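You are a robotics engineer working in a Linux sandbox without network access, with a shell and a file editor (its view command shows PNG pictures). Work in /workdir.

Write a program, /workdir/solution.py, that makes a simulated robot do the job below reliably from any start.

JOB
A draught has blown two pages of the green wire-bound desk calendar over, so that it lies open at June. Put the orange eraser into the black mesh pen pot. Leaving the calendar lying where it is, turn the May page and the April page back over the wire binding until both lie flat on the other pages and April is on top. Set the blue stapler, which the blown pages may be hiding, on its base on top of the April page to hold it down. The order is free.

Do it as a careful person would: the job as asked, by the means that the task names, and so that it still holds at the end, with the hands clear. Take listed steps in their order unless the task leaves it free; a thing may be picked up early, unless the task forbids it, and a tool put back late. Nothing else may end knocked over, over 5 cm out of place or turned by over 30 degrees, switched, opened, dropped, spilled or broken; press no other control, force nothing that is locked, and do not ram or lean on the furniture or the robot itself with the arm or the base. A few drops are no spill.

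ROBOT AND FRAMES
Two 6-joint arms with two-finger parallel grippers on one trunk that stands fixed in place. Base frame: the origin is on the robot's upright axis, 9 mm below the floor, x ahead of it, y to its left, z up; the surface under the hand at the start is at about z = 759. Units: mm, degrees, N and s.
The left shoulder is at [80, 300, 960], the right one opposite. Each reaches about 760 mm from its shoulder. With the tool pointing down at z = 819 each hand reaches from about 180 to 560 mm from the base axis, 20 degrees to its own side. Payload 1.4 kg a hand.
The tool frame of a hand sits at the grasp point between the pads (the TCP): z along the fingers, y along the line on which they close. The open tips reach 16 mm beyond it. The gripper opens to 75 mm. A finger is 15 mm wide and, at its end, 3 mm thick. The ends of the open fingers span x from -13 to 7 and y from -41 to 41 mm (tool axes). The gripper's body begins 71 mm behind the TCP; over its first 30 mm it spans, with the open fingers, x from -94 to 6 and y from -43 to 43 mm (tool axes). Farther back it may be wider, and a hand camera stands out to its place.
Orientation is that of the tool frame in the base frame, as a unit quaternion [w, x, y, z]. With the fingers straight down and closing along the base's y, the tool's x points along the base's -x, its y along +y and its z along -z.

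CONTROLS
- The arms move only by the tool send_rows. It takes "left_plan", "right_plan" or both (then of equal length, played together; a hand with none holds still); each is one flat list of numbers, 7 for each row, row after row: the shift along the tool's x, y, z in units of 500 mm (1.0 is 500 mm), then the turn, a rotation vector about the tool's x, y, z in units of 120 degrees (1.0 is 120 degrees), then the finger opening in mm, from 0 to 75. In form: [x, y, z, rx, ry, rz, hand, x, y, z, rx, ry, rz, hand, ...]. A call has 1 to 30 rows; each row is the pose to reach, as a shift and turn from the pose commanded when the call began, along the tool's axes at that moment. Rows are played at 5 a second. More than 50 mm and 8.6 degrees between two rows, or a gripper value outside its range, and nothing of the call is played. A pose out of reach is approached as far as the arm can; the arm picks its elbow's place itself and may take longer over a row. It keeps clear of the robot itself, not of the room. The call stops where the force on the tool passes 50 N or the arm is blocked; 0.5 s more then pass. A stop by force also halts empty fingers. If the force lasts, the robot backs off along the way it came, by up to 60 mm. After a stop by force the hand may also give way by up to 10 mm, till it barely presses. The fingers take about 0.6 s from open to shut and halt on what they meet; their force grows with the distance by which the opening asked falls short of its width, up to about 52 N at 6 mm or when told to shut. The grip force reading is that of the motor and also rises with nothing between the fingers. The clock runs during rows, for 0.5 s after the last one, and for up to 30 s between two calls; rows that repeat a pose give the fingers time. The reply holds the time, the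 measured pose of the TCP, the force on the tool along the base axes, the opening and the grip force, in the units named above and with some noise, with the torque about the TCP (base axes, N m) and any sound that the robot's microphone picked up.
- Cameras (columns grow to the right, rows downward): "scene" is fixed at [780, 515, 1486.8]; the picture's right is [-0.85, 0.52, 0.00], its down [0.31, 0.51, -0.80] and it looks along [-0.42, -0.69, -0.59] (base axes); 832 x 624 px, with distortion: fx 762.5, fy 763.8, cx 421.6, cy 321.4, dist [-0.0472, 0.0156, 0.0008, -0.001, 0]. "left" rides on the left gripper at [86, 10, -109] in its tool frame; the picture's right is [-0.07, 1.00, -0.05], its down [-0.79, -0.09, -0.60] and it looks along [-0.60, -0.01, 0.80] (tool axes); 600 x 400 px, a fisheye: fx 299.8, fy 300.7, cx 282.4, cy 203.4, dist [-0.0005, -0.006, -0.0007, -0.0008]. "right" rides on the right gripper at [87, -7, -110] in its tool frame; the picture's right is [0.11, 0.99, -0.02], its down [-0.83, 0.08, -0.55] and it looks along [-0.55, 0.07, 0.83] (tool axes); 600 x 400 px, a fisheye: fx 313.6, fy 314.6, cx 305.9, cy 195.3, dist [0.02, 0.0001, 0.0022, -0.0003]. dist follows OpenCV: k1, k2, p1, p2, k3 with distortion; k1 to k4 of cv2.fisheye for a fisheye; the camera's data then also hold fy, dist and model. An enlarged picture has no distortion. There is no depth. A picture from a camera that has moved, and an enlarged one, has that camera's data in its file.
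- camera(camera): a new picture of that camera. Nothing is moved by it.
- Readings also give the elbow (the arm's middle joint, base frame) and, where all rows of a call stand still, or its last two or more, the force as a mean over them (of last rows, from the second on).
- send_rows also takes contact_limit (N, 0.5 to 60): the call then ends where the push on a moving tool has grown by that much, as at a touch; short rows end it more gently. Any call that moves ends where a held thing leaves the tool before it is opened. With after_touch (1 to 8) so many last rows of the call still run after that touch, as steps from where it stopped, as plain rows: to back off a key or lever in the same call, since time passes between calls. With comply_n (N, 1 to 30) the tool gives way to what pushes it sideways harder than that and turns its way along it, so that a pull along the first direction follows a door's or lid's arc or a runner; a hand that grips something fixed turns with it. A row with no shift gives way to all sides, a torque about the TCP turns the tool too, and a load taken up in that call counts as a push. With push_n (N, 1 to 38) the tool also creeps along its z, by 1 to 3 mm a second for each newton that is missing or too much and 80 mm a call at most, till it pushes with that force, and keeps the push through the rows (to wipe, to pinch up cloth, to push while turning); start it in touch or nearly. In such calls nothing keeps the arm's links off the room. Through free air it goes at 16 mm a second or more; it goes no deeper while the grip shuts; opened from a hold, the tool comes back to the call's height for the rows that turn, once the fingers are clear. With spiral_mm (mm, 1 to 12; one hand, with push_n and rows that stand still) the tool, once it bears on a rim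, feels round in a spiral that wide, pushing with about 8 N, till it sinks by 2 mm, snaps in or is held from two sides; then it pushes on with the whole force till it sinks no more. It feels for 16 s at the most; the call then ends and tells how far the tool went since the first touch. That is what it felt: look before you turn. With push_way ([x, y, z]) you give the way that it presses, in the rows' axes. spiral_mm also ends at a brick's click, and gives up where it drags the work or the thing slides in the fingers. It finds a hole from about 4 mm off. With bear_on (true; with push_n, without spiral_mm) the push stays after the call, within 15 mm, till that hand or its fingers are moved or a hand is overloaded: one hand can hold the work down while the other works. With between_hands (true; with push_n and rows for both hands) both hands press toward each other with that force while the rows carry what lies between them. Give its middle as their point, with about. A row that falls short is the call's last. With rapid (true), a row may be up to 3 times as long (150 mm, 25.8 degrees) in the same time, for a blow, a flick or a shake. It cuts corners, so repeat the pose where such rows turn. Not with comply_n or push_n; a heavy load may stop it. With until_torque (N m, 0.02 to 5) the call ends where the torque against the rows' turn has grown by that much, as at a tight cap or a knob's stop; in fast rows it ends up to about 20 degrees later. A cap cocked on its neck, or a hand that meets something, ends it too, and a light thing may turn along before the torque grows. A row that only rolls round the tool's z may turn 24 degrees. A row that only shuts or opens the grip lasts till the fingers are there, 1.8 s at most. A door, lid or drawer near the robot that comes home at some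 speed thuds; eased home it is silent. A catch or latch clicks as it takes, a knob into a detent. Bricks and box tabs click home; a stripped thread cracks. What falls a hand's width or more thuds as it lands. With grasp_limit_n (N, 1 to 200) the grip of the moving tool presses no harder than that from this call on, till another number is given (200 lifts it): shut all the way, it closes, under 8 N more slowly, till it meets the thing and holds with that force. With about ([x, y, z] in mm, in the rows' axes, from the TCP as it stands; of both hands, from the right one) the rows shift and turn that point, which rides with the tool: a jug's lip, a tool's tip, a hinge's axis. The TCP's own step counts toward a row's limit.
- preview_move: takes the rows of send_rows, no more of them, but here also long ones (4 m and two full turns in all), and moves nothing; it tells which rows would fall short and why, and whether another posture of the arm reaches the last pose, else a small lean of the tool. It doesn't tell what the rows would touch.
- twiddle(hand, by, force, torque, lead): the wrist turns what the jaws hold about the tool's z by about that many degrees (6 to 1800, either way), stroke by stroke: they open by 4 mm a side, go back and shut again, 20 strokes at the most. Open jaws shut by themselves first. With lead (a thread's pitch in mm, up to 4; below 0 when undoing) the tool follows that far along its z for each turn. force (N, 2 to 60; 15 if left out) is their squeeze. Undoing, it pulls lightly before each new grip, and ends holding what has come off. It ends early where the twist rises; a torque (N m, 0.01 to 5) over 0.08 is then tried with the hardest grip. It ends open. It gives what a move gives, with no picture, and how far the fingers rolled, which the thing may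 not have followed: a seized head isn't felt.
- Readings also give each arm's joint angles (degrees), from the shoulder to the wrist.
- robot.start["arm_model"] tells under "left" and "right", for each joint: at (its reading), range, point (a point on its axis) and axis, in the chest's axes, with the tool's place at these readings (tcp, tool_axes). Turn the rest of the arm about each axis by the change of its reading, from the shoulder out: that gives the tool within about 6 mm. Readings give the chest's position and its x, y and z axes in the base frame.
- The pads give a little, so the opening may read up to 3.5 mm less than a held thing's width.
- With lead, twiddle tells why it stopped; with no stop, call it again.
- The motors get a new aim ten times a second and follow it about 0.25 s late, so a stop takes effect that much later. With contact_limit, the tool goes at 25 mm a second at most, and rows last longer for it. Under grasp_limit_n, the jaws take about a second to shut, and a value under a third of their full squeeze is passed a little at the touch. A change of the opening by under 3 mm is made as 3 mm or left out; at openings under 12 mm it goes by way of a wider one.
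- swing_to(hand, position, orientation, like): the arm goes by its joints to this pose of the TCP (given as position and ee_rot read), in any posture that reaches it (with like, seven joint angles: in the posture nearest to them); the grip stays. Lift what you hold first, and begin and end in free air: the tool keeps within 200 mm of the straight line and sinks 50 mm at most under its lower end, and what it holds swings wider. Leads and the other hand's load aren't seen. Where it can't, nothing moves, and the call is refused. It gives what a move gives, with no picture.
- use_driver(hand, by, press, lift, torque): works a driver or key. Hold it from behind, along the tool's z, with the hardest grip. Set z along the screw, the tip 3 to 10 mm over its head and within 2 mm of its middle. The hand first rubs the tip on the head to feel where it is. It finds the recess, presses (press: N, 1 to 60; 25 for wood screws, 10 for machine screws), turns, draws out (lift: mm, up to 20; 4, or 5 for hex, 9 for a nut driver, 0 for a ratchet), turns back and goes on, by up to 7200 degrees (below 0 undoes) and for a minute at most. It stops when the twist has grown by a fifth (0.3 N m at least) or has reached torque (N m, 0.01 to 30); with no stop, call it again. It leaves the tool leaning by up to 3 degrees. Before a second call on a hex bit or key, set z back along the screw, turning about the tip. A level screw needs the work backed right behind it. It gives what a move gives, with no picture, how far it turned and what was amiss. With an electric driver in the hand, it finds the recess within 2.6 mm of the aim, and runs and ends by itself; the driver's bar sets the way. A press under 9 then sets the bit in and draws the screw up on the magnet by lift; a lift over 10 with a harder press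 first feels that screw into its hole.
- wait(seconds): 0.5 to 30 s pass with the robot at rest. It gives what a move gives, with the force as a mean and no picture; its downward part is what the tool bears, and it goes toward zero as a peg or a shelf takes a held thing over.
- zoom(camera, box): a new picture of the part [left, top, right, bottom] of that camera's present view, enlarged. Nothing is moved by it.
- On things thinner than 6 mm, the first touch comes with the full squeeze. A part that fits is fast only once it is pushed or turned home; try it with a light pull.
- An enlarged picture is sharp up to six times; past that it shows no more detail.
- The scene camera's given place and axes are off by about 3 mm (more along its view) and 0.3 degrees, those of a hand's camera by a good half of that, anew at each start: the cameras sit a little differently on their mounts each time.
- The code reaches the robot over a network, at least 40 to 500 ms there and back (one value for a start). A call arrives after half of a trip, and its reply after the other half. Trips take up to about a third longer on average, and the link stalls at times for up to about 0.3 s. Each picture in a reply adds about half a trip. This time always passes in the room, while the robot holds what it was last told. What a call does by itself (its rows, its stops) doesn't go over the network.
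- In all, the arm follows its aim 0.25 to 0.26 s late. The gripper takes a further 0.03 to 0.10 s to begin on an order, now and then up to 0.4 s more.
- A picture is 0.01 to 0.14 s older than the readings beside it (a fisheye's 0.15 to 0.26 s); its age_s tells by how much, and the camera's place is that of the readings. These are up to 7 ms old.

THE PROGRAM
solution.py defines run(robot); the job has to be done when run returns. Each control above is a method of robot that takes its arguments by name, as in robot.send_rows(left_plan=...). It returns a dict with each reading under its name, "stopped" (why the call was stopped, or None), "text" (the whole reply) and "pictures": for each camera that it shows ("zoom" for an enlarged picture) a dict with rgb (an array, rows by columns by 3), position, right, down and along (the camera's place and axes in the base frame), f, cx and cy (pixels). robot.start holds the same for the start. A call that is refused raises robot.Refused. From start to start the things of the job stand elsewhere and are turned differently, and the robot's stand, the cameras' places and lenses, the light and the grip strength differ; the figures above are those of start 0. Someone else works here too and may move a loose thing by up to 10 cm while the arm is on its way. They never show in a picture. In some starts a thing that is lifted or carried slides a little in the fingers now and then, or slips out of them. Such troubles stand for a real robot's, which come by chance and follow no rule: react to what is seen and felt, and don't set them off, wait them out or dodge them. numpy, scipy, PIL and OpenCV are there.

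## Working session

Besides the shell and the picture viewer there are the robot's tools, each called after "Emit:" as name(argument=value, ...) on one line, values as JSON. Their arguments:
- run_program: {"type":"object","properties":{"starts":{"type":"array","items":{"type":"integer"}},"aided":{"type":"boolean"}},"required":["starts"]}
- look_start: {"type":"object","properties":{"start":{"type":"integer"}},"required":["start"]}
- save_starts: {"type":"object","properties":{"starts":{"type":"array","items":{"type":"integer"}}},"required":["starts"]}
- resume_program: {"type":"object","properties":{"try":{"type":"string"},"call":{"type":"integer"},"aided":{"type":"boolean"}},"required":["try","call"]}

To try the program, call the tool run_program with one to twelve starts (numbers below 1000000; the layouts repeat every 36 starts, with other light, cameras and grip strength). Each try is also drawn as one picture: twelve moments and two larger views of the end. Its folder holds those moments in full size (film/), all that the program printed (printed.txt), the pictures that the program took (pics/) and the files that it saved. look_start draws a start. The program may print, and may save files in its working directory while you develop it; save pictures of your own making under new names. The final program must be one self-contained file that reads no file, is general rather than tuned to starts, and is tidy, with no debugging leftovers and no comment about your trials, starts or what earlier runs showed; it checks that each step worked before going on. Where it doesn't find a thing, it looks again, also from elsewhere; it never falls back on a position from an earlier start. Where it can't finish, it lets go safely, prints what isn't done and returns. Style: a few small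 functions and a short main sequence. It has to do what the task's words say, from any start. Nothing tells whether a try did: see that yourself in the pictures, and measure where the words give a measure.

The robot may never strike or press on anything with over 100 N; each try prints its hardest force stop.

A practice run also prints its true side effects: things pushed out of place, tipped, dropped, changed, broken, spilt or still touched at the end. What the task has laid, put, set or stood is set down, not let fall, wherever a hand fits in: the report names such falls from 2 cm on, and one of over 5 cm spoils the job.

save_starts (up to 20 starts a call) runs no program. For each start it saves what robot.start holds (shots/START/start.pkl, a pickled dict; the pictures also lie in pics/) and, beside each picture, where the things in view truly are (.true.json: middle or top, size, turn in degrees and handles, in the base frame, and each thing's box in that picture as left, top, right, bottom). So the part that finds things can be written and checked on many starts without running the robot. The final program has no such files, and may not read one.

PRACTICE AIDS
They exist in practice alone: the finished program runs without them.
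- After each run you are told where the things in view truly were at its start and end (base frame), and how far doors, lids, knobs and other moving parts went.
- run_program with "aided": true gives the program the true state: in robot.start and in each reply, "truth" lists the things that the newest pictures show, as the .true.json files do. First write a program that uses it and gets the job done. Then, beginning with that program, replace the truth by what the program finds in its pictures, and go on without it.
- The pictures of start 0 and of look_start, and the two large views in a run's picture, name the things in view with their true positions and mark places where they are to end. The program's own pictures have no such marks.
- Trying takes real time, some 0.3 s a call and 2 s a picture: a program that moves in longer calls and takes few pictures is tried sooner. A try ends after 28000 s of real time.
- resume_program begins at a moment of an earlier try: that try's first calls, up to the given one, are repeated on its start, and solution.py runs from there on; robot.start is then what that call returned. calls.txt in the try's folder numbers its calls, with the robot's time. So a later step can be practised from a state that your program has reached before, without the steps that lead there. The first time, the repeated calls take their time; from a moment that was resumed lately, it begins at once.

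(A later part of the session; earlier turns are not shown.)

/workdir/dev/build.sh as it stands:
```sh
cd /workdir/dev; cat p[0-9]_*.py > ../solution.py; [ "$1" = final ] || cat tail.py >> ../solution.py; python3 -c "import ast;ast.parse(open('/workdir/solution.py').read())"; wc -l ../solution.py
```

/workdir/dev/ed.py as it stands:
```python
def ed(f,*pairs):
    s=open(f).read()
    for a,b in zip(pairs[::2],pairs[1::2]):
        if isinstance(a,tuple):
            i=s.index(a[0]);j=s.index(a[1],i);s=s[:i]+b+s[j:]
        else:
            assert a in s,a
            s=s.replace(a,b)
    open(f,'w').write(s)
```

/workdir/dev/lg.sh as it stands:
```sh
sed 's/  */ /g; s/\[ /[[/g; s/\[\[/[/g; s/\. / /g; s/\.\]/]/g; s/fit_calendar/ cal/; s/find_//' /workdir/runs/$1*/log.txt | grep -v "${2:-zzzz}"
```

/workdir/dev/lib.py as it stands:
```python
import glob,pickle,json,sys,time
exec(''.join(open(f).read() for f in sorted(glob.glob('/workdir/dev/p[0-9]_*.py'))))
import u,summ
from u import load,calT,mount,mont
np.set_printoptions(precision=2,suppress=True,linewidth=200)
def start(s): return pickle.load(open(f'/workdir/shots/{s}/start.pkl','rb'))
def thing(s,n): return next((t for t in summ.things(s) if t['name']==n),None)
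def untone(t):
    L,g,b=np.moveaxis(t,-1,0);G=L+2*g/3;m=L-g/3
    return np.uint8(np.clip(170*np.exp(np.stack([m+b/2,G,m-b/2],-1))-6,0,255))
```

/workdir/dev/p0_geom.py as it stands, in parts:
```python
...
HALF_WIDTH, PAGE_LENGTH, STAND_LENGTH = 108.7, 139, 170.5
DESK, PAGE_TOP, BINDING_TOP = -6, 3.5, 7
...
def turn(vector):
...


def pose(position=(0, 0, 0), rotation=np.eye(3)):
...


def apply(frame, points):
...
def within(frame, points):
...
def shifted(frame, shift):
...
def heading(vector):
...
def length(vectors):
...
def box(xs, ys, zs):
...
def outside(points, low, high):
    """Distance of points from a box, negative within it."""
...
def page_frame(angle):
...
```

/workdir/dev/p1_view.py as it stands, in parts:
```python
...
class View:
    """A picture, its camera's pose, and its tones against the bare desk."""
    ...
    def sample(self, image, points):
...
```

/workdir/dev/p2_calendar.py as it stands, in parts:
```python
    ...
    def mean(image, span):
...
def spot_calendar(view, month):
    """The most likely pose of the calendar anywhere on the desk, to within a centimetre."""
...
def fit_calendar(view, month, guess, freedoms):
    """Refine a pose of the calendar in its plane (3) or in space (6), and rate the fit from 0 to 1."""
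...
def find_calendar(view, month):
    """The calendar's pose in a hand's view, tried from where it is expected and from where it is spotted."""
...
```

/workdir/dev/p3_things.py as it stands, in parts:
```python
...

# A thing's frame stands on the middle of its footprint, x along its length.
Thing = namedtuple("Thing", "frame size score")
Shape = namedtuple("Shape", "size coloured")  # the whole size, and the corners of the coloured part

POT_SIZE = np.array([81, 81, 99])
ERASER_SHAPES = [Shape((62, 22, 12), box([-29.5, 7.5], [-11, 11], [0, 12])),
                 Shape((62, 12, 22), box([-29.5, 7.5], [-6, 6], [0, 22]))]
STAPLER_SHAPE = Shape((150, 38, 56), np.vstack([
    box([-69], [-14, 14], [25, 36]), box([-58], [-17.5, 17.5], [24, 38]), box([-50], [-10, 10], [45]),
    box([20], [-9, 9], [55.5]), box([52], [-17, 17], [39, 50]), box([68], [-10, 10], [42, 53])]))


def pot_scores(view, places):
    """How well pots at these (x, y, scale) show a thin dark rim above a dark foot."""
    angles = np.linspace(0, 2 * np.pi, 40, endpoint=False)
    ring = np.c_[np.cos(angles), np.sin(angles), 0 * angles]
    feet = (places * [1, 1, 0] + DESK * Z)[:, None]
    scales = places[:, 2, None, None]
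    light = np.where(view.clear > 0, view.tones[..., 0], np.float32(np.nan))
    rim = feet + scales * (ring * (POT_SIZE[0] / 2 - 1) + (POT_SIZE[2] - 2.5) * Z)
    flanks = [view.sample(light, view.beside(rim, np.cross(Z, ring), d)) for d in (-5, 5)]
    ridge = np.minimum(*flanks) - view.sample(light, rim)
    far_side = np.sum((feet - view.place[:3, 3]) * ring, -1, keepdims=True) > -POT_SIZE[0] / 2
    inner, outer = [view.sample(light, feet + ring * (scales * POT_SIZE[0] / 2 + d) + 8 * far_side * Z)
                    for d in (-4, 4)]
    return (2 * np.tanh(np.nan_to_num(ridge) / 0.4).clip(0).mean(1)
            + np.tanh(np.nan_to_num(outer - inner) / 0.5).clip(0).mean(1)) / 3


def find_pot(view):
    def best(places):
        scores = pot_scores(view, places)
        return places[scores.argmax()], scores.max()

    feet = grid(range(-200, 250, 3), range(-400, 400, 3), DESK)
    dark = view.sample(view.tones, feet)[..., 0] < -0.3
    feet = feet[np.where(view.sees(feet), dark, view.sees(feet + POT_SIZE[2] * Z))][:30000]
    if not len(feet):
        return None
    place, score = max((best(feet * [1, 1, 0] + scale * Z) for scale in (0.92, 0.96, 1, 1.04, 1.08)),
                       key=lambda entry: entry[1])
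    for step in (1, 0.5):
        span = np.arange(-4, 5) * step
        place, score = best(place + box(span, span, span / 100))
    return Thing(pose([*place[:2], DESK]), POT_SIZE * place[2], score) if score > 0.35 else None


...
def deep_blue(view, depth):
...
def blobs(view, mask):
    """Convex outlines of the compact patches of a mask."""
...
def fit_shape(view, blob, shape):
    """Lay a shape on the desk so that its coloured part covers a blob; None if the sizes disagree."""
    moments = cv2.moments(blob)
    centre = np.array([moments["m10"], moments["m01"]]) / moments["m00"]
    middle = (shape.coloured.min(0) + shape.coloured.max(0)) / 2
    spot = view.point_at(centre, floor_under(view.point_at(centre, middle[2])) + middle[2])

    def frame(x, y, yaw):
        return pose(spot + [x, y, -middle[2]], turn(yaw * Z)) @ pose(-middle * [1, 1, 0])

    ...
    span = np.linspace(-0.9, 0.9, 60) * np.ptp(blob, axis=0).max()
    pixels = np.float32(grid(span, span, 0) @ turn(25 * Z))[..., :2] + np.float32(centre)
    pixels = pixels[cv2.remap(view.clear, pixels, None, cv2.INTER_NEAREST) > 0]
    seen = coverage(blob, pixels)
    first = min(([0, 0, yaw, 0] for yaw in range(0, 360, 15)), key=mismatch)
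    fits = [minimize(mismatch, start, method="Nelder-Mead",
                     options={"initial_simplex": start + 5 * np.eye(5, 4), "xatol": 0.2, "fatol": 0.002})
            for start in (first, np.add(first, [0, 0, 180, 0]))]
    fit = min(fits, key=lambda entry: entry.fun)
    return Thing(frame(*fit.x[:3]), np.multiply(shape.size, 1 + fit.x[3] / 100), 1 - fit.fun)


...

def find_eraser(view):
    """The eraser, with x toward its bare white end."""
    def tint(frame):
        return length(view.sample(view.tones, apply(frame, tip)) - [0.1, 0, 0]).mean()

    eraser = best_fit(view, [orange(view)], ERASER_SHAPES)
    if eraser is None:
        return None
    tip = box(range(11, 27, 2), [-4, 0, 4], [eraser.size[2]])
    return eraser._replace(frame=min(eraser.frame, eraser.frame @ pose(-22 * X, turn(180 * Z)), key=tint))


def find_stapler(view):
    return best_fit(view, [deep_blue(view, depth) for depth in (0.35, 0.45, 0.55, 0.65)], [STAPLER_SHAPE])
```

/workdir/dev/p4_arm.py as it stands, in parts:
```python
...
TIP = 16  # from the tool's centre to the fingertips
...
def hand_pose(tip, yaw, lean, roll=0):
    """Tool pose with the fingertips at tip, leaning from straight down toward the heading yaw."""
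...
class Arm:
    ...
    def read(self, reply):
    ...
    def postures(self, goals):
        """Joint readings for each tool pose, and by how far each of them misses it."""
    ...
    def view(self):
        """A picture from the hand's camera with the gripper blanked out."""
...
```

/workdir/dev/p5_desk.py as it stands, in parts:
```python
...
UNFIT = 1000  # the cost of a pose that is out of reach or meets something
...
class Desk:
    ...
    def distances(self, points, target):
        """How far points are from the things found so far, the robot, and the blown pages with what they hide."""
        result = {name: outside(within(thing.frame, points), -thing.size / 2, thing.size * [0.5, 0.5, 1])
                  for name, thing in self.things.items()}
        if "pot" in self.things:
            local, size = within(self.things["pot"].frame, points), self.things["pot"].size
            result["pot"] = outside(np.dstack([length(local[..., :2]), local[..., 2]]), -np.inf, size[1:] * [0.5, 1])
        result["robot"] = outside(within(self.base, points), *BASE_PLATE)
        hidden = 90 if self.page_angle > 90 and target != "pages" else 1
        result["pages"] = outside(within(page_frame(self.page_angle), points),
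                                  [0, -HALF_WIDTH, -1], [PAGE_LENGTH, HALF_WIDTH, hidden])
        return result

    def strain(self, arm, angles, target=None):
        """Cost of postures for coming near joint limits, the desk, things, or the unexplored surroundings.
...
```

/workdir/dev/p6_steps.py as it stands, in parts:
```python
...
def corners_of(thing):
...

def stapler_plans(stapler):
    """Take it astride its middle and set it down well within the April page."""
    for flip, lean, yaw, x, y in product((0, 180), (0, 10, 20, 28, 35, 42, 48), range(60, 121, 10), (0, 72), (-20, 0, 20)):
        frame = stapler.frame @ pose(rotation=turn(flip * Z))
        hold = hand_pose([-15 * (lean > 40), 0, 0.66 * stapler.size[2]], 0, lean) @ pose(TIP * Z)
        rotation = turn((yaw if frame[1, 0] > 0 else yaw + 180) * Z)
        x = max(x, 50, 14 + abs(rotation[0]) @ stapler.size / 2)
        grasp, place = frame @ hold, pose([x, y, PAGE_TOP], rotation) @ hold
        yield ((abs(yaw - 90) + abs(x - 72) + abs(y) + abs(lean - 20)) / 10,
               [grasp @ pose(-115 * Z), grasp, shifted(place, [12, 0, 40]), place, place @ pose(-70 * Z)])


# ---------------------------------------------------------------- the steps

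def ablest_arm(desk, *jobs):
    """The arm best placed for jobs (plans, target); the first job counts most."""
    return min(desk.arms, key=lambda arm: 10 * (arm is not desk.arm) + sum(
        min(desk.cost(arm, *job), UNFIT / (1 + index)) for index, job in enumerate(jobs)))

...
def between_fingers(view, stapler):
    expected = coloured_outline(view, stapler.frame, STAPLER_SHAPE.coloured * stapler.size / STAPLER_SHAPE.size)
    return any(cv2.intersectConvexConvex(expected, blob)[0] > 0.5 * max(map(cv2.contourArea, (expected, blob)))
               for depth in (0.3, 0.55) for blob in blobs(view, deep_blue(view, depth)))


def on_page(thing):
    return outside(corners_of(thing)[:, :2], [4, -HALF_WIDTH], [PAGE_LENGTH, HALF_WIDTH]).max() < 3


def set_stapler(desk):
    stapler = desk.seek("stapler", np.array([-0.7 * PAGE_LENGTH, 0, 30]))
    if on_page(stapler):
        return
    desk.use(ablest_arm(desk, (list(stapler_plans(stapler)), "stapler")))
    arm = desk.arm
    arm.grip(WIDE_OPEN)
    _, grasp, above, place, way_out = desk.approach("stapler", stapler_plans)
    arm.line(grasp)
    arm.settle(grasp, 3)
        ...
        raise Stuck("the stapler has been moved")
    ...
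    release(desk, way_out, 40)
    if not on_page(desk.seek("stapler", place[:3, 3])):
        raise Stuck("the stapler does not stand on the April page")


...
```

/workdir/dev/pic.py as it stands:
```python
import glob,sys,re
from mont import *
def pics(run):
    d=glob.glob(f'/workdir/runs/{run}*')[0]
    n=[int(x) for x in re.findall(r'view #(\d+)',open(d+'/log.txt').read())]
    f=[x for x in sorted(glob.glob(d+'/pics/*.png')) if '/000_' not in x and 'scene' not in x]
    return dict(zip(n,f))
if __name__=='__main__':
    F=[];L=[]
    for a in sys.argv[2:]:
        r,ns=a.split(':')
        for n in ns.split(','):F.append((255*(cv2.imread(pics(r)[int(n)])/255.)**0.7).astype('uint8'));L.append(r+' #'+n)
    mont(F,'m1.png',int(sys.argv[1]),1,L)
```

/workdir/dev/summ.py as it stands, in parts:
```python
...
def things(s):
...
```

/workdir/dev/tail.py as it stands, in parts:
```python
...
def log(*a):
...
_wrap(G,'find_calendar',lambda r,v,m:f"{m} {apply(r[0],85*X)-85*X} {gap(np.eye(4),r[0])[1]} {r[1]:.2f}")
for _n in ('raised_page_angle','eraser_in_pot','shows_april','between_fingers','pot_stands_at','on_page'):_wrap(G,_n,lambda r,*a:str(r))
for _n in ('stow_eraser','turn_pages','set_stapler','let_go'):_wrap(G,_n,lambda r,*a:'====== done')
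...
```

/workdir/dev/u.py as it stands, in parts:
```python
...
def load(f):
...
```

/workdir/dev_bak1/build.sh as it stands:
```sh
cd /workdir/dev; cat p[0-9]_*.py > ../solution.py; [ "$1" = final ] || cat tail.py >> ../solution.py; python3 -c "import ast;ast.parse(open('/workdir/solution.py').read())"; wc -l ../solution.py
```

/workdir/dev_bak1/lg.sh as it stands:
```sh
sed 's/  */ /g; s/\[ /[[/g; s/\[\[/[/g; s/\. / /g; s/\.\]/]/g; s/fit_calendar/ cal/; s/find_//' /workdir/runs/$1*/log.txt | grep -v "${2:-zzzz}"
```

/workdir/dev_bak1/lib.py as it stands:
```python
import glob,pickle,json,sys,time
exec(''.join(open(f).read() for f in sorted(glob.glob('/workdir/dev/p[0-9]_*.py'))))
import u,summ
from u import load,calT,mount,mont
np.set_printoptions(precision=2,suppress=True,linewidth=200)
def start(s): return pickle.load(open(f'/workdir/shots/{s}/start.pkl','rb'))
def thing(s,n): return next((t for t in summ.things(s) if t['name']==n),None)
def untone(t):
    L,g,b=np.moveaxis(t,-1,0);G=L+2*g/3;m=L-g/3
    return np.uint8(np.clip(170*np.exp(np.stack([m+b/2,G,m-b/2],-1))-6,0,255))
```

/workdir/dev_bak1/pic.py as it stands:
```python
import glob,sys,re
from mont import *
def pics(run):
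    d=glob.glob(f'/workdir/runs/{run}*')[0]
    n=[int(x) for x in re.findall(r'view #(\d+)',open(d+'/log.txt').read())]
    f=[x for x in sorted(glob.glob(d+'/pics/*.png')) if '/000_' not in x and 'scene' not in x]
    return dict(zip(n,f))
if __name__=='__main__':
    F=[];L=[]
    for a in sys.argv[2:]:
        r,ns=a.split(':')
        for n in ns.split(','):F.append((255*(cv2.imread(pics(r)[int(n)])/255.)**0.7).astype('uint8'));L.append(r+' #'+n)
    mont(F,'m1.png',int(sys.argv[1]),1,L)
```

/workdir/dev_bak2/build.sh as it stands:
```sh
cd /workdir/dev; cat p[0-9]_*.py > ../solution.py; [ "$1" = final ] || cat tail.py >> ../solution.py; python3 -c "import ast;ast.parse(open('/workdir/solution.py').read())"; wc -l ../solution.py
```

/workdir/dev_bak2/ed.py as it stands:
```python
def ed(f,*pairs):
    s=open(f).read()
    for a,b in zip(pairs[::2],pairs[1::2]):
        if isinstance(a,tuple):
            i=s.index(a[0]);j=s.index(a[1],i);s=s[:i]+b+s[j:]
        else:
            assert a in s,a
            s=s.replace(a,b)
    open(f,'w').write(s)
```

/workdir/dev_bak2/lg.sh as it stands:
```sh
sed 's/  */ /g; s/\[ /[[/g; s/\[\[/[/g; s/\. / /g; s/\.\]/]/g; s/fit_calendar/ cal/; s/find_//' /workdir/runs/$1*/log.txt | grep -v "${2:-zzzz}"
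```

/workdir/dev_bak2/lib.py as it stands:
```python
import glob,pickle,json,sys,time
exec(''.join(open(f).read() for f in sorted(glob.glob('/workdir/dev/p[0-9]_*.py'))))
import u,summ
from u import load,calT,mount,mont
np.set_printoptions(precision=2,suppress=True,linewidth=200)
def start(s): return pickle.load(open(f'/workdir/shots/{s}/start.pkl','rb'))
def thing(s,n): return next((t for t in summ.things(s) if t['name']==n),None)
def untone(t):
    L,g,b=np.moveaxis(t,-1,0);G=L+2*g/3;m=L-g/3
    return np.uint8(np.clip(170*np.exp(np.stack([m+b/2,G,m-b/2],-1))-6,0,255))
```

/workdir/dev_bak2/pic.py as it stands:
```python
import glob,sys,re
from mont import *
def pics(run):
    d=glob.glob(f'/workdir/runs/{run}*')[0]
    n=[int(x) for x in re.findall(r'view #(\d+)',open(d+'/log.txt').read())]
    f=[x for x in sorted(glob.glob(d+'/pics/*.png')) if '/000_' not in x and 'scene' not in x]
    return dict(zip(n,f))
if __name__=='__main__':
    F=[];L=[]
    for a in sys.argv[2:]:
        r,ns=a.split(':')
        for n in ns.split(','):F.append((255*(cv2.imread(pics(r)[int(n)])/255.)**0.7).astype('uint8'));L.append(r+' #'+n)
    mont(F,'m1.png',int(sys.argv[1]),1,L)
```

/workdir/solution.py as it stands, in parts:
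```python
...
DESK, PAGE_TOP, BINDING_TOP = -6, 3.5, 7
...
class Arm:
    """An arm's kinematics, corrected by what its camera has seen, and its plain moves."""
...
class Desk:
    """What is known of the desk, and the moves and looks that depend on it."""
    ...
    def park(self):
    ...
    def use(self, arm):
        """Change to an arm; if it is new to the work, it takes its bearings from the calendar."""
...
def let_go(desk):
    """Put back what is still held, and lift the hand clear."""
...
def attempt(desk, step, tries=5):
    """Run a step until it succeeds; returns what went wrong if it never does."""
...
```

View /workdir/dev/m1.png

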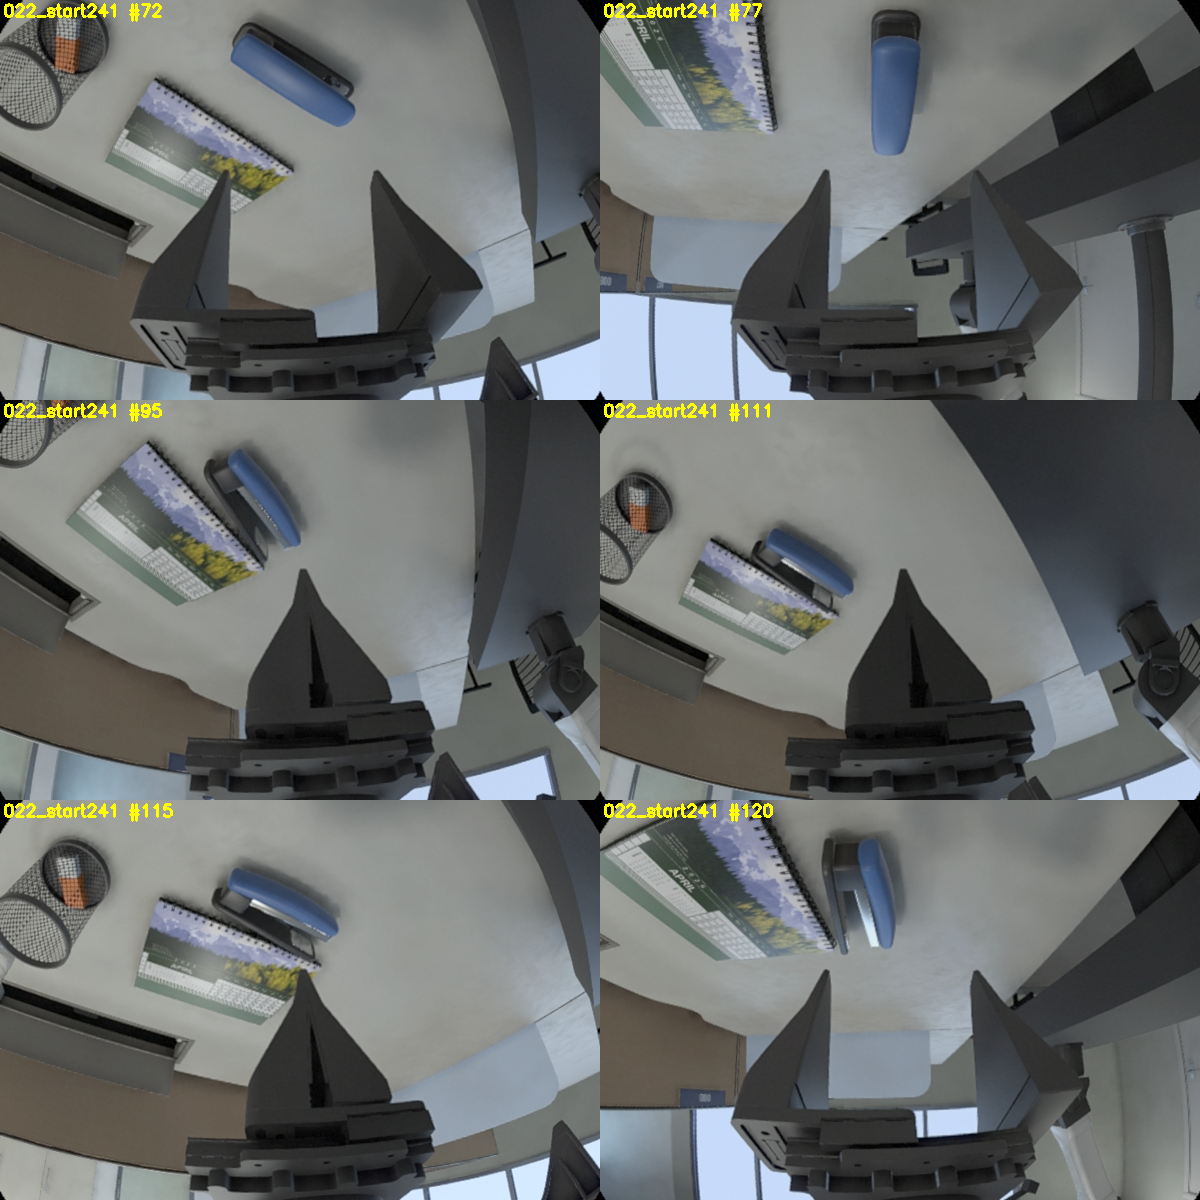

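```bash
cd /workdir/dev && python3 - <<'E'
from ed import ed
ed('p3_things.py',
('# A thing\'s frame stands','def pot_scores'),
'''# A thing's frame stands on the middle of its footprint, x along its length.
# A shape is a whole size and the corners of the coloured part.
Thing = namedtuple("Thing", "frame size score coloured", defaults=[None])
Shape = namedtuple("Shape", "size coloured")

POT_SIZE = np.array([81, 81, 99])
ERASER_SHAPES = [Shape((62, 22, 12), box([-29.5, 7.5], [-11, 11], [0, 12])),
                 Shape((62, 12, 22), box([-29.5, 7.5], [-6, 6], [0, 22]))]
STAPLER_COVER = np.vstack([
    box([-69], [-14, 14], [25, 36]), box([-58], [-17.5, 17.5], [24, 38]), box([-50], [-10, 10], [45]),
    box([20], [-9, 9], [55.5]), box([52], [-17, 17], [39, 50]), box([68], [-10, 10], [42, 53])])
STAPLER_SHAPES = [Shape((150, 38, 56), STAPLER_COVER)] + [  # on its base, or on a side with the cover toward y
    Shape((150, 56, 38), STAPLER_COVER[:, [0, 2, 1]] * [way, 1, 1] + [0, -28, 19]) for way in (1, -1)]


''',
'''    """Lay a shape on the desk so that its coloured part covers a blob; None if the sizes disagree."""''',
'''    """The ways to lay a shape on the desk so that its coloured part covers a blob."""''',
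'''< 2.5:
        return None''','''< 2.5:
        return []''',
('    fit = min(fits, key=lambda entry: entry.fun)','def find_eraser'),
'''    return [Thing(frame(*fit.x[:3]), np.multiply(shape.size, 1 + fit.x[3] / 100), 1 - fit.fun,
                  shape.coloured * (1 + fit.x[3] / 100)) for fit in fits if fit.fun < 0.3]


def best_fit(view, masks, shapes, merit=lambda fit: fit.score):
    return max((fit for mask in masks for blob in blobs(view, mask) for shape in shapes
                for fit in fit_shape(view, blob, shape)), key=merit, default=None)


''',
('def find_stapler','\n\n\n'),
'''def upright(stapler):
    return stapler.size[2] > stapler.size[1]


def find_stapler(view):
    """The stapler; which face it lies on is told by its cover's outline and by where its dark base shows."""
    def merit(fit):
        base = box(np.linspace(-0.4, 0.4, 20), *(([-0.4, 0.4], [0.07]) if upright(fit) else ([-0.43], [0.1, 0.9])))
        bare = length(view.sample(view.tones, apply(fit.frame, base * fit.size))) < 0.5
        return fit.score - 0.3 * bare.mean() + 0.02 * upright(fit)

    return best_fit(view, [deep_blue(view, depth) for depth in (0.35, 0.45, 0.55, 0.65)], STAPLER_SHAPES, merit)''')
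ed('p6_steps.py',
'''STAPLER_SHAPE.coloured * stapler.size / STAPLER_SHAPE.size''','stapler.coloured',
('def stapler_plans','# ---------------------------------------------------------------- the steps'),
'''def stapler_plans(stapler):
    """Take it astride its middle and set it down well within the April page.

    One that lies on its side is tilted up onto an edge of its base, from where it settles.
    """
    _, width, height = stapler.size
    righting = np.eye(4) if upright(stapler) else pose(height / 2 * Y, turn(68 * X)) @ pose(width / 2 * Y)
    yaws = [yaw for yaw in range(0, 360, 10) if turn(yaw * Z)[:, 0] @ stapler.frame[:3, 0] > -0.5
            and (abs(yaw % 180 - 90) <= 30 or not upright(stapler))]
    for flip, lean, yaw, x, y in product((0, 180), (0, 10, 20, 28, 35, 42, 48), yaws, (50, 72), (-20, 0, 20)):
        hold = pose(rotation=turn(flip * Z)) @ hand_pose([-15 * (lean > 40), 0, 0.66 * height], 0, lean) @ pose(TIP * Z)
        x = max(x, 14 + abs(turn(yaw * Z)[0]) @ stapler.size / 2)
        grasp, place = stapler.frame @ hold, pose([x, y, PAGE_TOP], turn(yaw * Z)) @ righting @ hold
        yield ((abs(yaw % 180 - 90) + abs(x - 72) + abs(y) + abs(lean - 20)) / 10,
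               [grasp @ pose(-115 * Z), grasp, shifted(place, [12, 0, 40]), place, place @ pose(-70 * Z)])


''',
'''def on_page(thing):
    return outside(corners_of(thing)[:, :2], [4, -HALF_WIDTH], [PAGE_LENGTH, HALF_WIDTH]).max() < 3''',
'''def stands_on_page(stapler):
    overhang = outside(corners_of(stapler)[:, :2], [4, -HALF_WIDTH], [PAGE_LENGTH, HALF_WIDTH])
    return upright(stapler) and overhang.max() < 3''',
'if on_page(','if stands_on_page(','not on_page(','not stands_on_page(')
ed('tail.py',"'on_page'","'stands_on_page'")
E
tail -5 p3_things.py; ls ../runs/022_start241/pics | head -8; cat ../runs/022_start241/pics/$(ls ../runs/022_start241/pics | grep right.json | sed -n 3p); sed -n 1,30p u.py
```

```text
        return fit.score - 0.3 * bare.mean() + 0.02 * upright(fit)

    return best_fit(view, [deep_blue(view, depth) for depth in (0.35, 0.45, 0.55, 0.65)], STAPLER_SHAPES, merit)


000_left.json
000_left.png
000_right.json
000_right.png
000_scene.json
000_scene.png
006_right.json
006_right.png
{"position": [271.6, -178.6, 1048.1], "right": [-0.59, 0.8059, 0.0487], "down": [0.53, 0.3411, 0.7763], "along": [0.6091, 0.4839, -0.6284], "f": 296.3, "cx": 299.7, "cy": 212.0, "fy": 297.2, "dist": [0.0164, 0.0224, -0.0015, -0.0013], "model": "fisheye", "age_s": 0.24}import json,glob,sys
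from base1 import *
from mont import mont
def load(f):
    c=json.load(open(f[:-4]+'.json'));c={k:(np.array(v) if isinstance(v,list) else v) for k,v in c.items()};c['rgb']=cv2.imread(f)[:,:,::-1].copy();return c
def rect(c,T,xr,yr,k):
    x,y=np.meshgrid(np.arange(xr[0],xr[1],1/k),np.arange(yr[0],yr[1],1/k),indexing='ij')
    P=np.c_[x.ravel(),y.ravel(),0*x.ravel()]@T[:3,:3].T+T[:3,3]
    u=proj(c,P).reshape(*x.shape,2).astype('f4');return cv2.remap(c['rgb'],u,None,cv2.INTER_LINEAR)
def grid(i,xr,yr,k,st=20):
    i=i[:,:,::-1].copy()
    for x in range(int(np.ceil(xr[0]/st))*st,xr[1],st): r=int((x-xr[0])*k);cv2.line(i,(0,r),(14,r),(0,0,255));cv2.putText(i,str(x),(15,r+4),0,.4,(0,0,255))
    for y in range(int(np.ceil(yr[0]/st))*st,yr[1],st): r=int((y-yr[0])*k);cv2.line(i,(r,0),(r,14),(0,0,255));cv2.putText(i,str(y),(r-10,25),0,.4,(0,0,255))
    return i
_J=cv2.imread('/workdir/dev/june.png');_sift=cv2.SIFT_create(contrastThreshold=.02)
_m=np.zeros(_J.shape[:2],'u1');_m[60:440,36:684]=255;_m[60:290,105:200]=0
_k,_d=_sift.detectAndCompute(cv2.GaussianBlur(_J,(0,0),1),_m)
def unproj(c,u):
    K=np.array([[c['f'],0,c['cx']],[0,c.get('fy',c['f']),c['cy']],[0,0,1]]);u=np.array(u,float).reshape(-1,1,2)
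    return (cv2.fisheye.undistortPoints(u,K,c['dist']) if c.get('model')=='fisheye' else cv2.undistortPoints(u,K,c.get('dist')))[:,0]
def camT(c): return pose(c['position'],Rot.from_matrix(np.array([c['right'],c['down'],c['along']]).T).as_matrix())
def withT(c,T): return {**c,'position':T[:3,3],'right':T[:3,0],'down':T[:3,1],'along':T[:3,2]}
def truecam(c,C):
    S=C@pose([0,0,4.3],turn([0,1,0],.9))
    for it in range(2):
        a=rect(c,S,(-60,230),(-170,170),2);k,d=_sift.detectAndCompute(a[:,:,::-1].copy(),None)
        if d is None or len(d)<3: return None,0
        ms=[m for m,n in cv2.BFMatcher().knnMatch(_d,d,k=2) if m.distance<.8*n.distance]
        if len(ms)<10:return None,0
        p=np.array([_k[m.queryIdx].pt for m in ms])[:,::-1]/3-[10,120];q=np.array([k[m.trainIdx].pt for m in ms])[:,::-1]/2-[60,170]
```

```bash
cd /workdir/dev && cat > t_ly.py <<'E'
from lib import *
import re
from pic import pics
def views(run):
    d=glob.glob(f'/workdir/runs/{run}*')[0];P=pics(run)
    L=open(d+'/log.txt').read().split('\n')
    base=inv(pose([480,0,759]));sc=View(load(d+'/pics/000_scene.png'),base)
    base=inv(fit_calendar(sc,'June',spot_calendar(sc,'June'),3)[0])@base
    n=None
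    for l in L:
        m=re.match(r'view #(\d+)',l)
        if m:n=int(m[1])
        if l.startswith('find_stapler hand'):
            v=View(load(P[n]),base);c,s=find_calendar(v,'April')
            if s>0.42: v.place=inv(c)@v.place
            yield n,v,s,l[18:]
for run in sys.argv[2:]:
    for i,(n,v,s,l) in enumerate(views(run)):
        if i>=int(sys.argv[1]):break
        t=time.time();r=find_stapler(v);t=time.time()-t
        keep=best_fit;out=[]
        def spy(view,masks,shapes,merit):
            for sh in shapes:
                f=keep(view,masks,[sh],merit);out.append(f"{f.score:.2f}/{merit(f):.2f}" if f else '-')
        best_fit=spy;find_stapler(v);best_fit=keep
        print(run[-3:],n,f"cal {s:.2f}",r and (r.frame[:2,3].round(),round(heading(r.frame[:3,0])),r.size.round()),*out,f"{t:.1f}s")
E
export OMP_NUM_THREADS=1 OPENBLAS_NUM_THREADS=1
(python3 t_ly.py 14 022_start241 | sed 's/array//g' > a.txt &) ; python3 t_ly.py 4 022_start24{0,2,3,4,5,6,7,8,9} 022_start25{0,1} | sed 's/array//g'; cat a.txt
```

```text
240 73 cal 0.57 (([-106.,   16.]), 92, ([167.,  42.,  62.])) 0.4s
240 78 cal 0.51 (([-100.,  -27.]), 95, ([157.,  40.,  58.])) 0.6s
240 100 cal 0.50 (([67., 13.]), -98, ([148.,  38.,  55.])) 0.4s
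242 76 cal 0.62 (([-102.,   11.]), 86, ([149.,  38.,  56.])) 0.4s
242 81 cal 0.58 (([-102.,  -15.]), 90, ([152.,  39.,  57.])) 0.5s
242 105 cal 0.49 (([74.,  4.]), 88, ([152.,  38.,  57.])) 0.4s
243 72 cal 0.53 (([-88.,  -4.]), 99, ([158.,  40.,  59.])) 0.4s
243 77 cal 0.60 (([-80., -26.]), 102, ([149.,  38.,  56.])) 0.8s
243 98 cal 0.45 (([73.,  1.]), 79, ([157.,  40.,  59.])) 0.8s
244 75 cal 0.55 (([-99., -13.]), 85, ([147.,  37.,  55.])) 0.4s
244 80 cal 0.24 (([-105.,  -24.]), 82, ([141.,  36.,  53.])) 0.7s
244 100 cal 0.51 (([66., -5.]), 60, ([147.,  37.,  55.])) 0.4s
245 74 cal 0.54 (([-91.,  -8.]), 102, ([159.,  40.,  59.])) 0.3s
245 79 cal 0.64 (([-90., -19.]), 103, ([154.,  39.,  57.])) 0.5s
245 100 cal 0.50 (([ 68., -10.]), 63, ([154.,  39.,  58.])) 0.4s
246 76 cal 0.63 (([-102.,  -14.]), 99, ([146.,  37.,  55.])) 0.6s
246 81 cal 0.51 (([-92., -38.]), 101, ([135.,  34.,  50.])) 0.9s
246 100 cal 0.51 (([72., 14.]), 62, ([147.,  37.,  55.])) 0.5s
247 74 cal 0.59 (([-97., -11.]), 79, ([145.,  37.,  54.])) 0.6s
247 79 cal 0.63 (([-95.,  -9.]), 79, ([143.,  36.,  53.])) 0.6s
247 100 cal 0.54 (([71.,  8.]), 79, ([142.,  36.,  53.])) 0.5s
248 75 cal 0.63 (([-113.,   -3.]), 93, ([151.,  38.,  56.])) 0.5s
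248 87 cal 0.67 (([-111.,   -1.]), 92, ([149.,  38.,  56.])) 0.8s
248 110 cal 0.54 (([ 73., -12.]), 119, ([154.,  39.,  58.])) 0.7s
249 75 cal 0.56 (([-92.,  11.]), 109, ([143.,  36.,  53.])) 0.4s
249 80 cal 0.47 (([-149.,   47.]), 110, ([169.,  43.,  63.])) 0.8s
249 101 cal 0.53 (([71., -2.]), 89, ([140.,  35.,  52.])) 0.5s
250 82 cal 0.52 (([-100.,  -15.]), 94, ([146.,  37.,  54.])) 0.7s
250 93 cal 0.58 (([-111.,    4.]), 91, ([158.,  40.,  59.])) 0.8s
250 115 cal 0.57 (([69., -1.]), 119, ([150.,  38.,  56.])) 0.7s
251 74 cal 0.58 (([-89.,   1.]), 106, ([149.,  38.,  56.])) 0.6s
251 79 cal 0.66 (([-86., -11.]), 107, ([143.,  36.,  53.])) 0.8s
251 99 cal 0.57 (([72.,  2.]), 89, ([148.,  38.,  55.])) 0.5s
241 72 cal 0.59 (([-110.,   -4.]), 102, ([142.,  36.,  53.])) 0.5s
241 77 cal 0.28 (([-113.,  -38.]), 102, ([132.,  34.,  49.])) 0.8s
241 95 cal 0.72 (([-56.,  13.]), 83, ([136.,  51.,  34.])) 1.0s
241 99 cal 0.39 (([-75., -30.]), 85, ([131.,  49.,  33.])) 0.8s
241 103 cal 0.70 (([-57.,  13.]), 82, ([136.,  51.,  35.])) 0.7s
241 107 cal 0.70 (([-57.,  11.]), 82, ([138.,  51.,  35.])) 0.6s
241 111 cal 0.68 (([-59.,  12.]), 82, ([138.,  52.,  35.])) 0.8s
241 115 cal 0.68 (([-58.,  13.]), 83, ([137.,  51.,  35.])) 0.8s
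241 120 cal 0.25 (([-62., -30.]), 84, ([127.,  48.,  32.])) 0.3s
241 124 cal 0.70 (([-56.,  13.]), 83, ([135.,  50.,  34.])) 0.8s
241 129 cal 0.70 (([-56.,  13.]), 83, ([135.,  51.,  34.])) 0.8s
241 133 cal 0.57 (([-56.,  12.]), 83, ([136.,  51.,  34.])) 0.7s
241 137 cal 0.74 (([-58.,   8.]), 81, ([145.,  54.,  37.])) 0.6s
241 141 cal 0.51 (([-62.,  14.]), 83, ([143.,  53.,  36.])) 0.8s
```

```bash
cd /workdir/dev && sh build.sh
```

```text
1043 ../solution.py
```

Emit:
run_program(starts=[241])

```text
start 241: the program ran to its end; ended at 190 s after 104 calls; force stops 0; side effects: none; picture: runs/023_start241/film.png
truly, at the start (base frame, mm): eraser middle [501.0, -54.0, 763.0], turned 3.0 degrees; pen pot middle [469.0, -206.0, 799.0], turned -87.0 degrees; april page middle [385.0, 10.0, 782.0], turned to 155.3 degrees (shut 0.0, open 335.0); may page middle [385.0, 10.0, 782.0], turned to 155.2 degrees (shut 0.0, open 335.0); stapler middle [338.0, -1.0, 762.0], turned -75.0 degrees; desk calendar middle [530.0, 18.0, 752.0], turned 93.0 degrees; hole punch lever middle [580.0, -414.0, 801.0], turned to -0.0 degrees (shut 0.0, open 16.0); hole punch middle [586.0, -422.0, 765.0], turned -143.0 degrees; sparkling water bottle middle [666.0, -325.0, 854.0], turned 101.0 degrees; lid middle [666.0, -325.0, 957.0], turned 101.0 degrees; stapler arm middle [338.0, -3.0, 785.0], turned to -0.0 degrees (shut 0.0, open 9.0); june page middle [516.0, 17.0, 757.0], turned to 0.2 degrees (shut 0.0, open 335.0); july page middle [516.0, 17.0, 756.0], turned to 0.2 degrees (shut 0.0, open 335.0); august page middle [516.0, 17.0, 756.0], turned to 0.1 degrees (shut 0.0, open 335.0); september page middle [516.0, 17.0, 756.0], turned to 0.1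 degrees (shut 0.0, open 335.0); october page middle [516.0, 17.0, 755.0], turned to 0.1 degrees (shut 0.0, open 335.0)
truly, at the end (base frame, mm): eraser middle [472.0, -204.0, 758.0], turned -178.0 degrees; pen pot middle [470.0, -205.0, 799.0], turned -87.0 degrees; april page middle [518.0, 19.0, 757.0], turned to 0.2 degrees (shut 0.0, open 335.0); may page middle [518.0, 19.0, 757.0], turned to 0.1 degrees (shut 0.0, open 335.0); stapler middle [522.0, 22.0, 772.0], turned -106.0 degrees; desk calendar middle [532.0, 20.0, 752.0], turned 93.0 degrees; hole punch lever middle [580.0, -414.0, 801.0], turned to -0.0 degrees (shut 0.0, open 16.0); lid middle [666.0, -325.0, 957.0], turned 101.0 degrees; stapler arm middle [522.0, 21.0, 795.0], turned to -0.0 degrees (shut 0.0, open 9.0); hole punch middle [586.0, -422.0, 765.0], turned -143.0 degrees; sparkling water bottle middle [666.0, -325.0, 854.0], turned 101.0 degrees
truly, parts that move: april page turns from 0 (shut) to 335 (open) degrees: 155.3 at the start, 0 to 155.3 on the way, 0.2 at the end; may page turns from 0 (shut) to 335 (open) degrees: 155.2 at the start, 0 to 155.3 on the way, 0.1 at the end; hole punch lever turns from 0 (shut) to 16 (open) degrees: -0 at the start, -0 to -0 on the way, -0 at the end; stapler arm turns from 0 (shut) to 9 (open) degrees: -0 at the start, -0 to -0 on the way, -0 at the end; june page turns from 0 (shut) to 335 (open) degrees: 0.2 at the start, 0 to 0.3 on the way, 0.1 at the end; july page turns from 0 (shut) to 335 (open) degrees: 0.2 at the start, 0 to 0.2 on the way, 0.1 at the end; august page turns from 0 (shut) to 335 (open) degrees: 0.1 at the start, 0 to 0.2 on the way, 0.1 at the end; september page turns from 0 (shut) to 335 (open) degrees: 0.1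 at the start, 0 to 0.1 on the way, 0.1 at the end
```

Emit:
save_starts(starts=[241])

```text
shots/241: start.pkl, pics/000_scene.true.json, pics/000_right.true.json, pics/000_left.true.json
```

```bash
cd /workdir/dev && cat > mkres.py <<'E'
from lib import *
s=start(int(sys.argv[1]))
class R: pass
r=R();r.start=s;d=Desk(r)
s2={k:v for k,v in s.items() if k not in('pictures','truth')}
s2=json.loads(json.dumps(s2,default=lambda a:np.asarray(a).tolist()))
open('/workdir/solution.py','a').write(f'''

def _run(robot):
    now=robot.start;robot.start={s2!r}
    d=Desk.__new__(Desk);d.robot,d.month,d.page_angle,d.things,d.last_view=robot,"April",0,{{}},None
    d.load,d.picked_at=np.zeros((0,3)),None;d.base=np.array({d.base.tolist()})
    d.arms=[Arm(robot,s,d.base) for s in("left","right")];d.arm=d.arms[1]
    d.arm.read(now);d.arm.aim=d.arm.angles;d.arm.jaws=0
    d.things["pot"]=Thing(pose([10,-220,DESK]),POT_SIZE,1)
    let_go(d);d.use(d.arm)
    print(attempt(d,set_stapler));d.park()
''')
E
sh build.sh && python3 mkres.py 241
```

```text
1043 ../solution.py
```

Emit:
resume_program(try="022_start241", call=89)

```text
start 241: the program ran to its end; ended at 229 s after 37 calls; force stops 0; side effects: stapler was let fall 3 cm into its place; picture: runs/025_start241/film.png
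truly, at the start (base frame, mm): eraser middle [501.0, -54.0, 763.0], turned 3.0 degrees; pen pot middle [469.0, -206.0, 799.0], turned -87.0 degrees; april page middle [385.0, 10.0, 782.0], turned to 155.3 degrees (shut 0.0, open 335.0); may page middle [385.0, 10.0, 782.0], turned to 155.2 degrees (shut 0.0, open 335.0); stapler middle [338.0, -1.0, 762.0], turned -75.0 degrees; desk calendar middle [530.0, 18.0, 752.0], turned 93.0 degrees; hole punch lever middle [580.0, -414.0, 801.0], turned to -0.0 degrees (shut 0.0, open 16.0); hole punch middle [586.0, -422.0, 765.0], turned -143.0 degrees; sparkling water bottle middle [666.0, -325.0, 854.0], turned 101.0 degrees; lid middle [666.0, -325.0, 957.0], turned 101.0 degrees; stapler arm middle [338.0, -3.0, 785.0], turned to -0.0 degrees (shut 0.0, open 9.0); june page middle [516.0, 17.0, 757.0], turned to 0.2 degrees (shut 0.0, open 335.0); july page middle [516.0, 17.0, 756.0], turned to 0.2 degrees (shut 0.0, open 335.0); august page middle [516.0, 17.0, 756.0], turned to 0.1 degrees (shut 0.0, open 335.0); september page middle [516.0, 17.0, 756.0], turned to 0.1 degrees (shut 0.0, open 335.0); october page middle [516.0, 17.0, 755.0], turned to 0.1 degrees (shut 0.0, open 335.0)
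truly, at the end (base frame, mm): eraser middle [477.0, -201.0, 758.0], turned -159.0 degrees; pen pot middle [474.0, -201.0, 799.0], turned -89.0 degrees; april page middle [517.0, 13.0, 757.0], turned to 0.3 degrees (shut 0.0, open 335.0); may page middle [517.0, 13.0, 757.0], turned to 0.3 degrees (shut 0.0, open 335.0); stapler middle [407.0, 19.0, 765.0], turned -94.0 degrees; desk calendar middle [531.0, 14.0, 752.0], turned 94.0 degrees; stapler arm middle [383.0, 19.0, 764.0], turned to -0.0 degrees (shut 0.0, open 9.0); hole punch lever middle [580.0, -414.0, 801.0], turned to -0.0 degrees (shut 0.0, open 16.0); lid middle [666.0, -325.0, 957.0], turned 101.0 degrees; hole punch middle [586.0, -422.0, 765.0], turned -143.0 degrees; sparkling water bottle middle [666.0, -325.0, 854.0], turned 101.0 degrees
truly, parts that move: april page turns from 0 (shut) to 335 (open) degrees: 155.3 at the start, 0.3 to 155.5 on the way, 0.3 at the end; may page turns from 0 (shut) to 335 (open) degrees: 155.2 at the start, 0.3 to 155.4 on the way, 0.3 at the end; hole punch lever turns from 0 (shut) to 16 (open) degrees: -0 at the start, -0 to -0 on the way, -0 at the end; stapler arm turns from 0 (shut) to 9 (open) degrees: -0 at the start, -0 to -0 on the way, -0 at the end; june page turns from 0 (shut) to 335 (open) degrees: 0.2 at the start, 0.1 to 0.3 on the way, 0.2 at the end; july page turns from 0 (shut) to 335 (open) degrees: 0.2 at the start, 0.1 to 0.2 on the way, 0.2 at the end; august page turns from 0 (shut) to 335 (open) degrees: 0.1 at the start, 0.1 to 0.2 on the way, 0.1 at the end; september page turns from 0 (shut) to 335 (open) degrees: 0.1 at the start, 0.1 to 0.1 on the way, 0.1 at the end
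stuck: the right arm has no room or no reach
stuck: the right arm has no room or no reach
stuck: the right arm has no room or no reach
stuck: the right arm has no room or no reach
stuck: the right arm has no room or no reach
the right arm has no room or no reach
```

```bash
cd /workdir/dev && sh lg.sh 025_start241 | head -14; cat > t_rt.py <<'E'
from lib import *
class R: pass
for s in (241,27,34):
    r=R();r.start=start(s);d=Desk(r);d.page_angle=0;d.things["pot"]=Thing(pose([10,-220,DESK]),POT_SIZE,1)
    print('start',s,inv(d.base)[:3,3])
    for arm in d.arms:
      for tilt in (55,60,68):
        out=[]
        for flip in (0,180):
            row=''
            for yaw in range(0,360,15):
                P=[pose([80,0,PAGE_TOP],turn(yaw*Z))@pose(19*Y,turn(tilt*X))@pose(28*Y)@pose(rotation=turn(flip*Z))@hand_pose([0,0,30],0,lean)@pose(TIP*Z) for lean in (0,20,35)]
                q,m=arm.postures(P);c=d.strain(arm,q,'stapler')+UNFIT*(m>1)
                q2,m2=arm.postures([shifted(p,30*Z) for p in P]);c2=d.strain(arm,q2,'stapler')+UNFIT*(m2>1)
                row+='#' if c.min()<UNFIT else '+' if c2.min()<UNFIT else '.'
            out.append(row)
        print(arm.side[0],tilt,*out)
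E
python3 t_rt.py
```

```text
let_go ====== done
view #5 right [45 -38 144] yaw45 lean21 q[32 49 49 62 84 -15]
calendar April [-14 -27.8 -12.1] [-3 4.5 0.7] 0.75
stapler scene None
view #10 right [-115 -34 173] yaw59 lean15 q[43 23 84 64 85 -20]
calendar April [6.1 -5.3 -3.1] [-0.3 0.1 0.4] 0.72
stapler hand [-56 12 -6] y84 [135 51 34] 0.89
stands_on_page False
rank left stapler n0 
rank right stapler n44 13 [-55 18 2] yaw84 lean20 . [49 -7 54] yaw-30 lean69
grip (75,) -> 74.5 at [-120 -30 175] yaw59 lean15
rank right stapler n0 
!! STUCK in set_stapler the right arm has no room or no reach
let_go ====== done
start 241 [447.58  16.54 759.  ]
l 55 ..............########## .........#########......
l 60 ..............+++++++++. .........++++++++++.....
l 68 ..............+++++++++. .........++++++++++.....
r 55 ####..............###### ..............#########.
r 60 ++++..............++++++ ..............+++++++++.
r 68 +++...............++++++ ..............+++++++++.
start 27 [408.7   58.43 759.  ]
l 55 ..............########## ........##########......
l 60 ..............++++++++++ ........++++++++++......
l 68 ..............+++++++++. .........++++++++++.....
r 55 ####...............##### ..............#########.
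r 60 ++++..............++++++ ..............+++++++++.
r 68 ++++..............++++++ ..............+++++++++.
start 34 [557.39  96.96 759.  ]
l 55 ...............########. ..........#########.....
l 60 ..............+++++++++. ...........++++++++.....
l 68 ..............+++++++++. ...........+++++++++....
r 55 ..................###### ................#######.
r 60 +.................++++++ ................+++++++.
r 68 +.................++++++ ................+++++++.
```

```bash
cd /workdir/dev && python3 - <<'E'
from ed import ed
ed('p5_desk.py',
('        hidden = 90 if','        return result'),
'''        if self.page_angle:
            result["pages"] = outside(within(page_frame(self.page_angle), points), [0, -HALF_WIDTH, -1],
                                      [PAGE_LENGTH, HALF_WIDTH, 1 if target == "pages" else 90])
''')
E
sh build.sh && python3 mkres.py 241
```

```text
1043 ../solution.py
```

Emit:
resume_program(try="022_start241", call=89)

```text
start 241: the program ran to its end; ended at 450 s after 157 calls; force stops 0; side effects: none; picture: runs/026_start241/film.png
truly, at the start (base frame, mm): eraser middle [501.0, -54.0, 763.0], turned 3.0 degrees; pen pot middle [469.0, -206.0, 799.0], turned -87.0 degrees; april page middle [385.0, 10.0, 782.0], turned to 155.3 degrees (shut 0.0, open 335.0); may page middle [385.0, 10.0, 782.0], turned to 155.2 degrees (shut 0.0, open 335.0); stapler middle [338.0, -1.0, 762.0], turned -75.0 degrees; desk calendar middle [530.0, 18.0, 752.0], turned 93.0 degrees; hole punch lever middle [580.0, -414.0, 801.0], turned to -0.0 degrees (shut 0.0, open 16.0); hole punch middle [586.0, -422.0, 765.0], turned -143.0 degrees; sparkling water bottle middle [666.0, -325.0, 854.0], turned 101.0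 degrees; lid middle [666.0, -325.0, 957.0], turned 101.0 degrees; stapler arm middle [338.0, -3.0, 785.0], turned to -0.0 degrees (shut 0.0, open 9.0); june page middle [516.0, 17.0, 757.0], turned to 0.2 degrees (shut 0.0, open 335.0); july page middle [516.0, 17.0, 756.0], turned to 0.2 degrees (shut 0.0, open 335.0); august page middle [516.0, 17.0, 756.0], turned to 0.1 degrees (shut 0.0, open 335.0); september page middle [516.0, 17.0, 756.0], turned to 0.1 degrees (shut 0.0, open 335.0); october page middle [516.0, 17.0, 755.0], turned to 0.1 degrees (shut 0.0, open 335.0)
truly, at the end (base frame, mm): eraser middle [477.0, -201.0, 758.0], turned -159.0 degrees; pen pot middle [474.0, -201.0, 799.0], turned -89.0 degrees; april page middle [482.0, -6.0, 757.0], turned to 0.1 degrees (shut 0.0, open 335.0); may page middle [482.0, -6.0, 757.0], turned to 0.1 degrees (shut 0.0, open 335.0); stapler middle [533.0, 7.0, 773.0], turned 135.0 degrees; desk calendar middle [496.0, -5.0, 752.0], turned 94.0 degrees; hole punch lever middle [580.0, -414.0, 801.0], turned to -0.0 degrees (shut 0.0, open 16.0); lid middle [666.0, -325.0, 957.0], turned 101.0 degrees; pen middle [382.0, -651.0, 753.0], turned -7.0 degrees; hole punch middle [586.0, -422.0, 765.0], turned -143.0 degrees
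truly, parts that move: april page turns from 0 (shut) to 335 (open) degrees: 155.3 at the start, 0.1 to 155.3 on the way, 0.1 at the end; may page turns from 0 (shut) to 335 (open) degrees: 155.2 at the start, 0.1 to 155.2 on the way, 0.1 at the end; hole punch lever turns from 0 (shut) to 16 (open) degrees: -0 at the start, -0 to -0 on the way, -0 at the end; stapler arm turns from 0 (shut) to 9 (open) degrees: -0 at the start, -0 to 9 on the way, -0 at the end; june page turns from 0 (shut) to 335 (open) degrees: 0.2 at the start, 0.1 to 0.2 on the way, 0.1 at the end; july page turns from 0 (shut) to 335 (open) degrees: 0.2 at the start, 0.1 to 0.2 on the way, 0.1 at the end; august page turns from 0 (shut) to 335 (open) degrees: 0.1 at the start, 0 to 0.1 on the way, 0 at the end; september page turns from 0 (shut) to 335 (open) degrees: 0.1 at the start, 0 to 0.1 on the way, 0 at the end
stuck: the right arm stopped: stopped in row 5 (right hand): the held thing left the tool; the commanded pose is now the measured one
stuck: the stapler is not to be seen
stuck: the stapler is not to be seen
stuck: the stapler is not to be seen
stuck: the stapler is not to be seen
the stapler is not to be seen
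```

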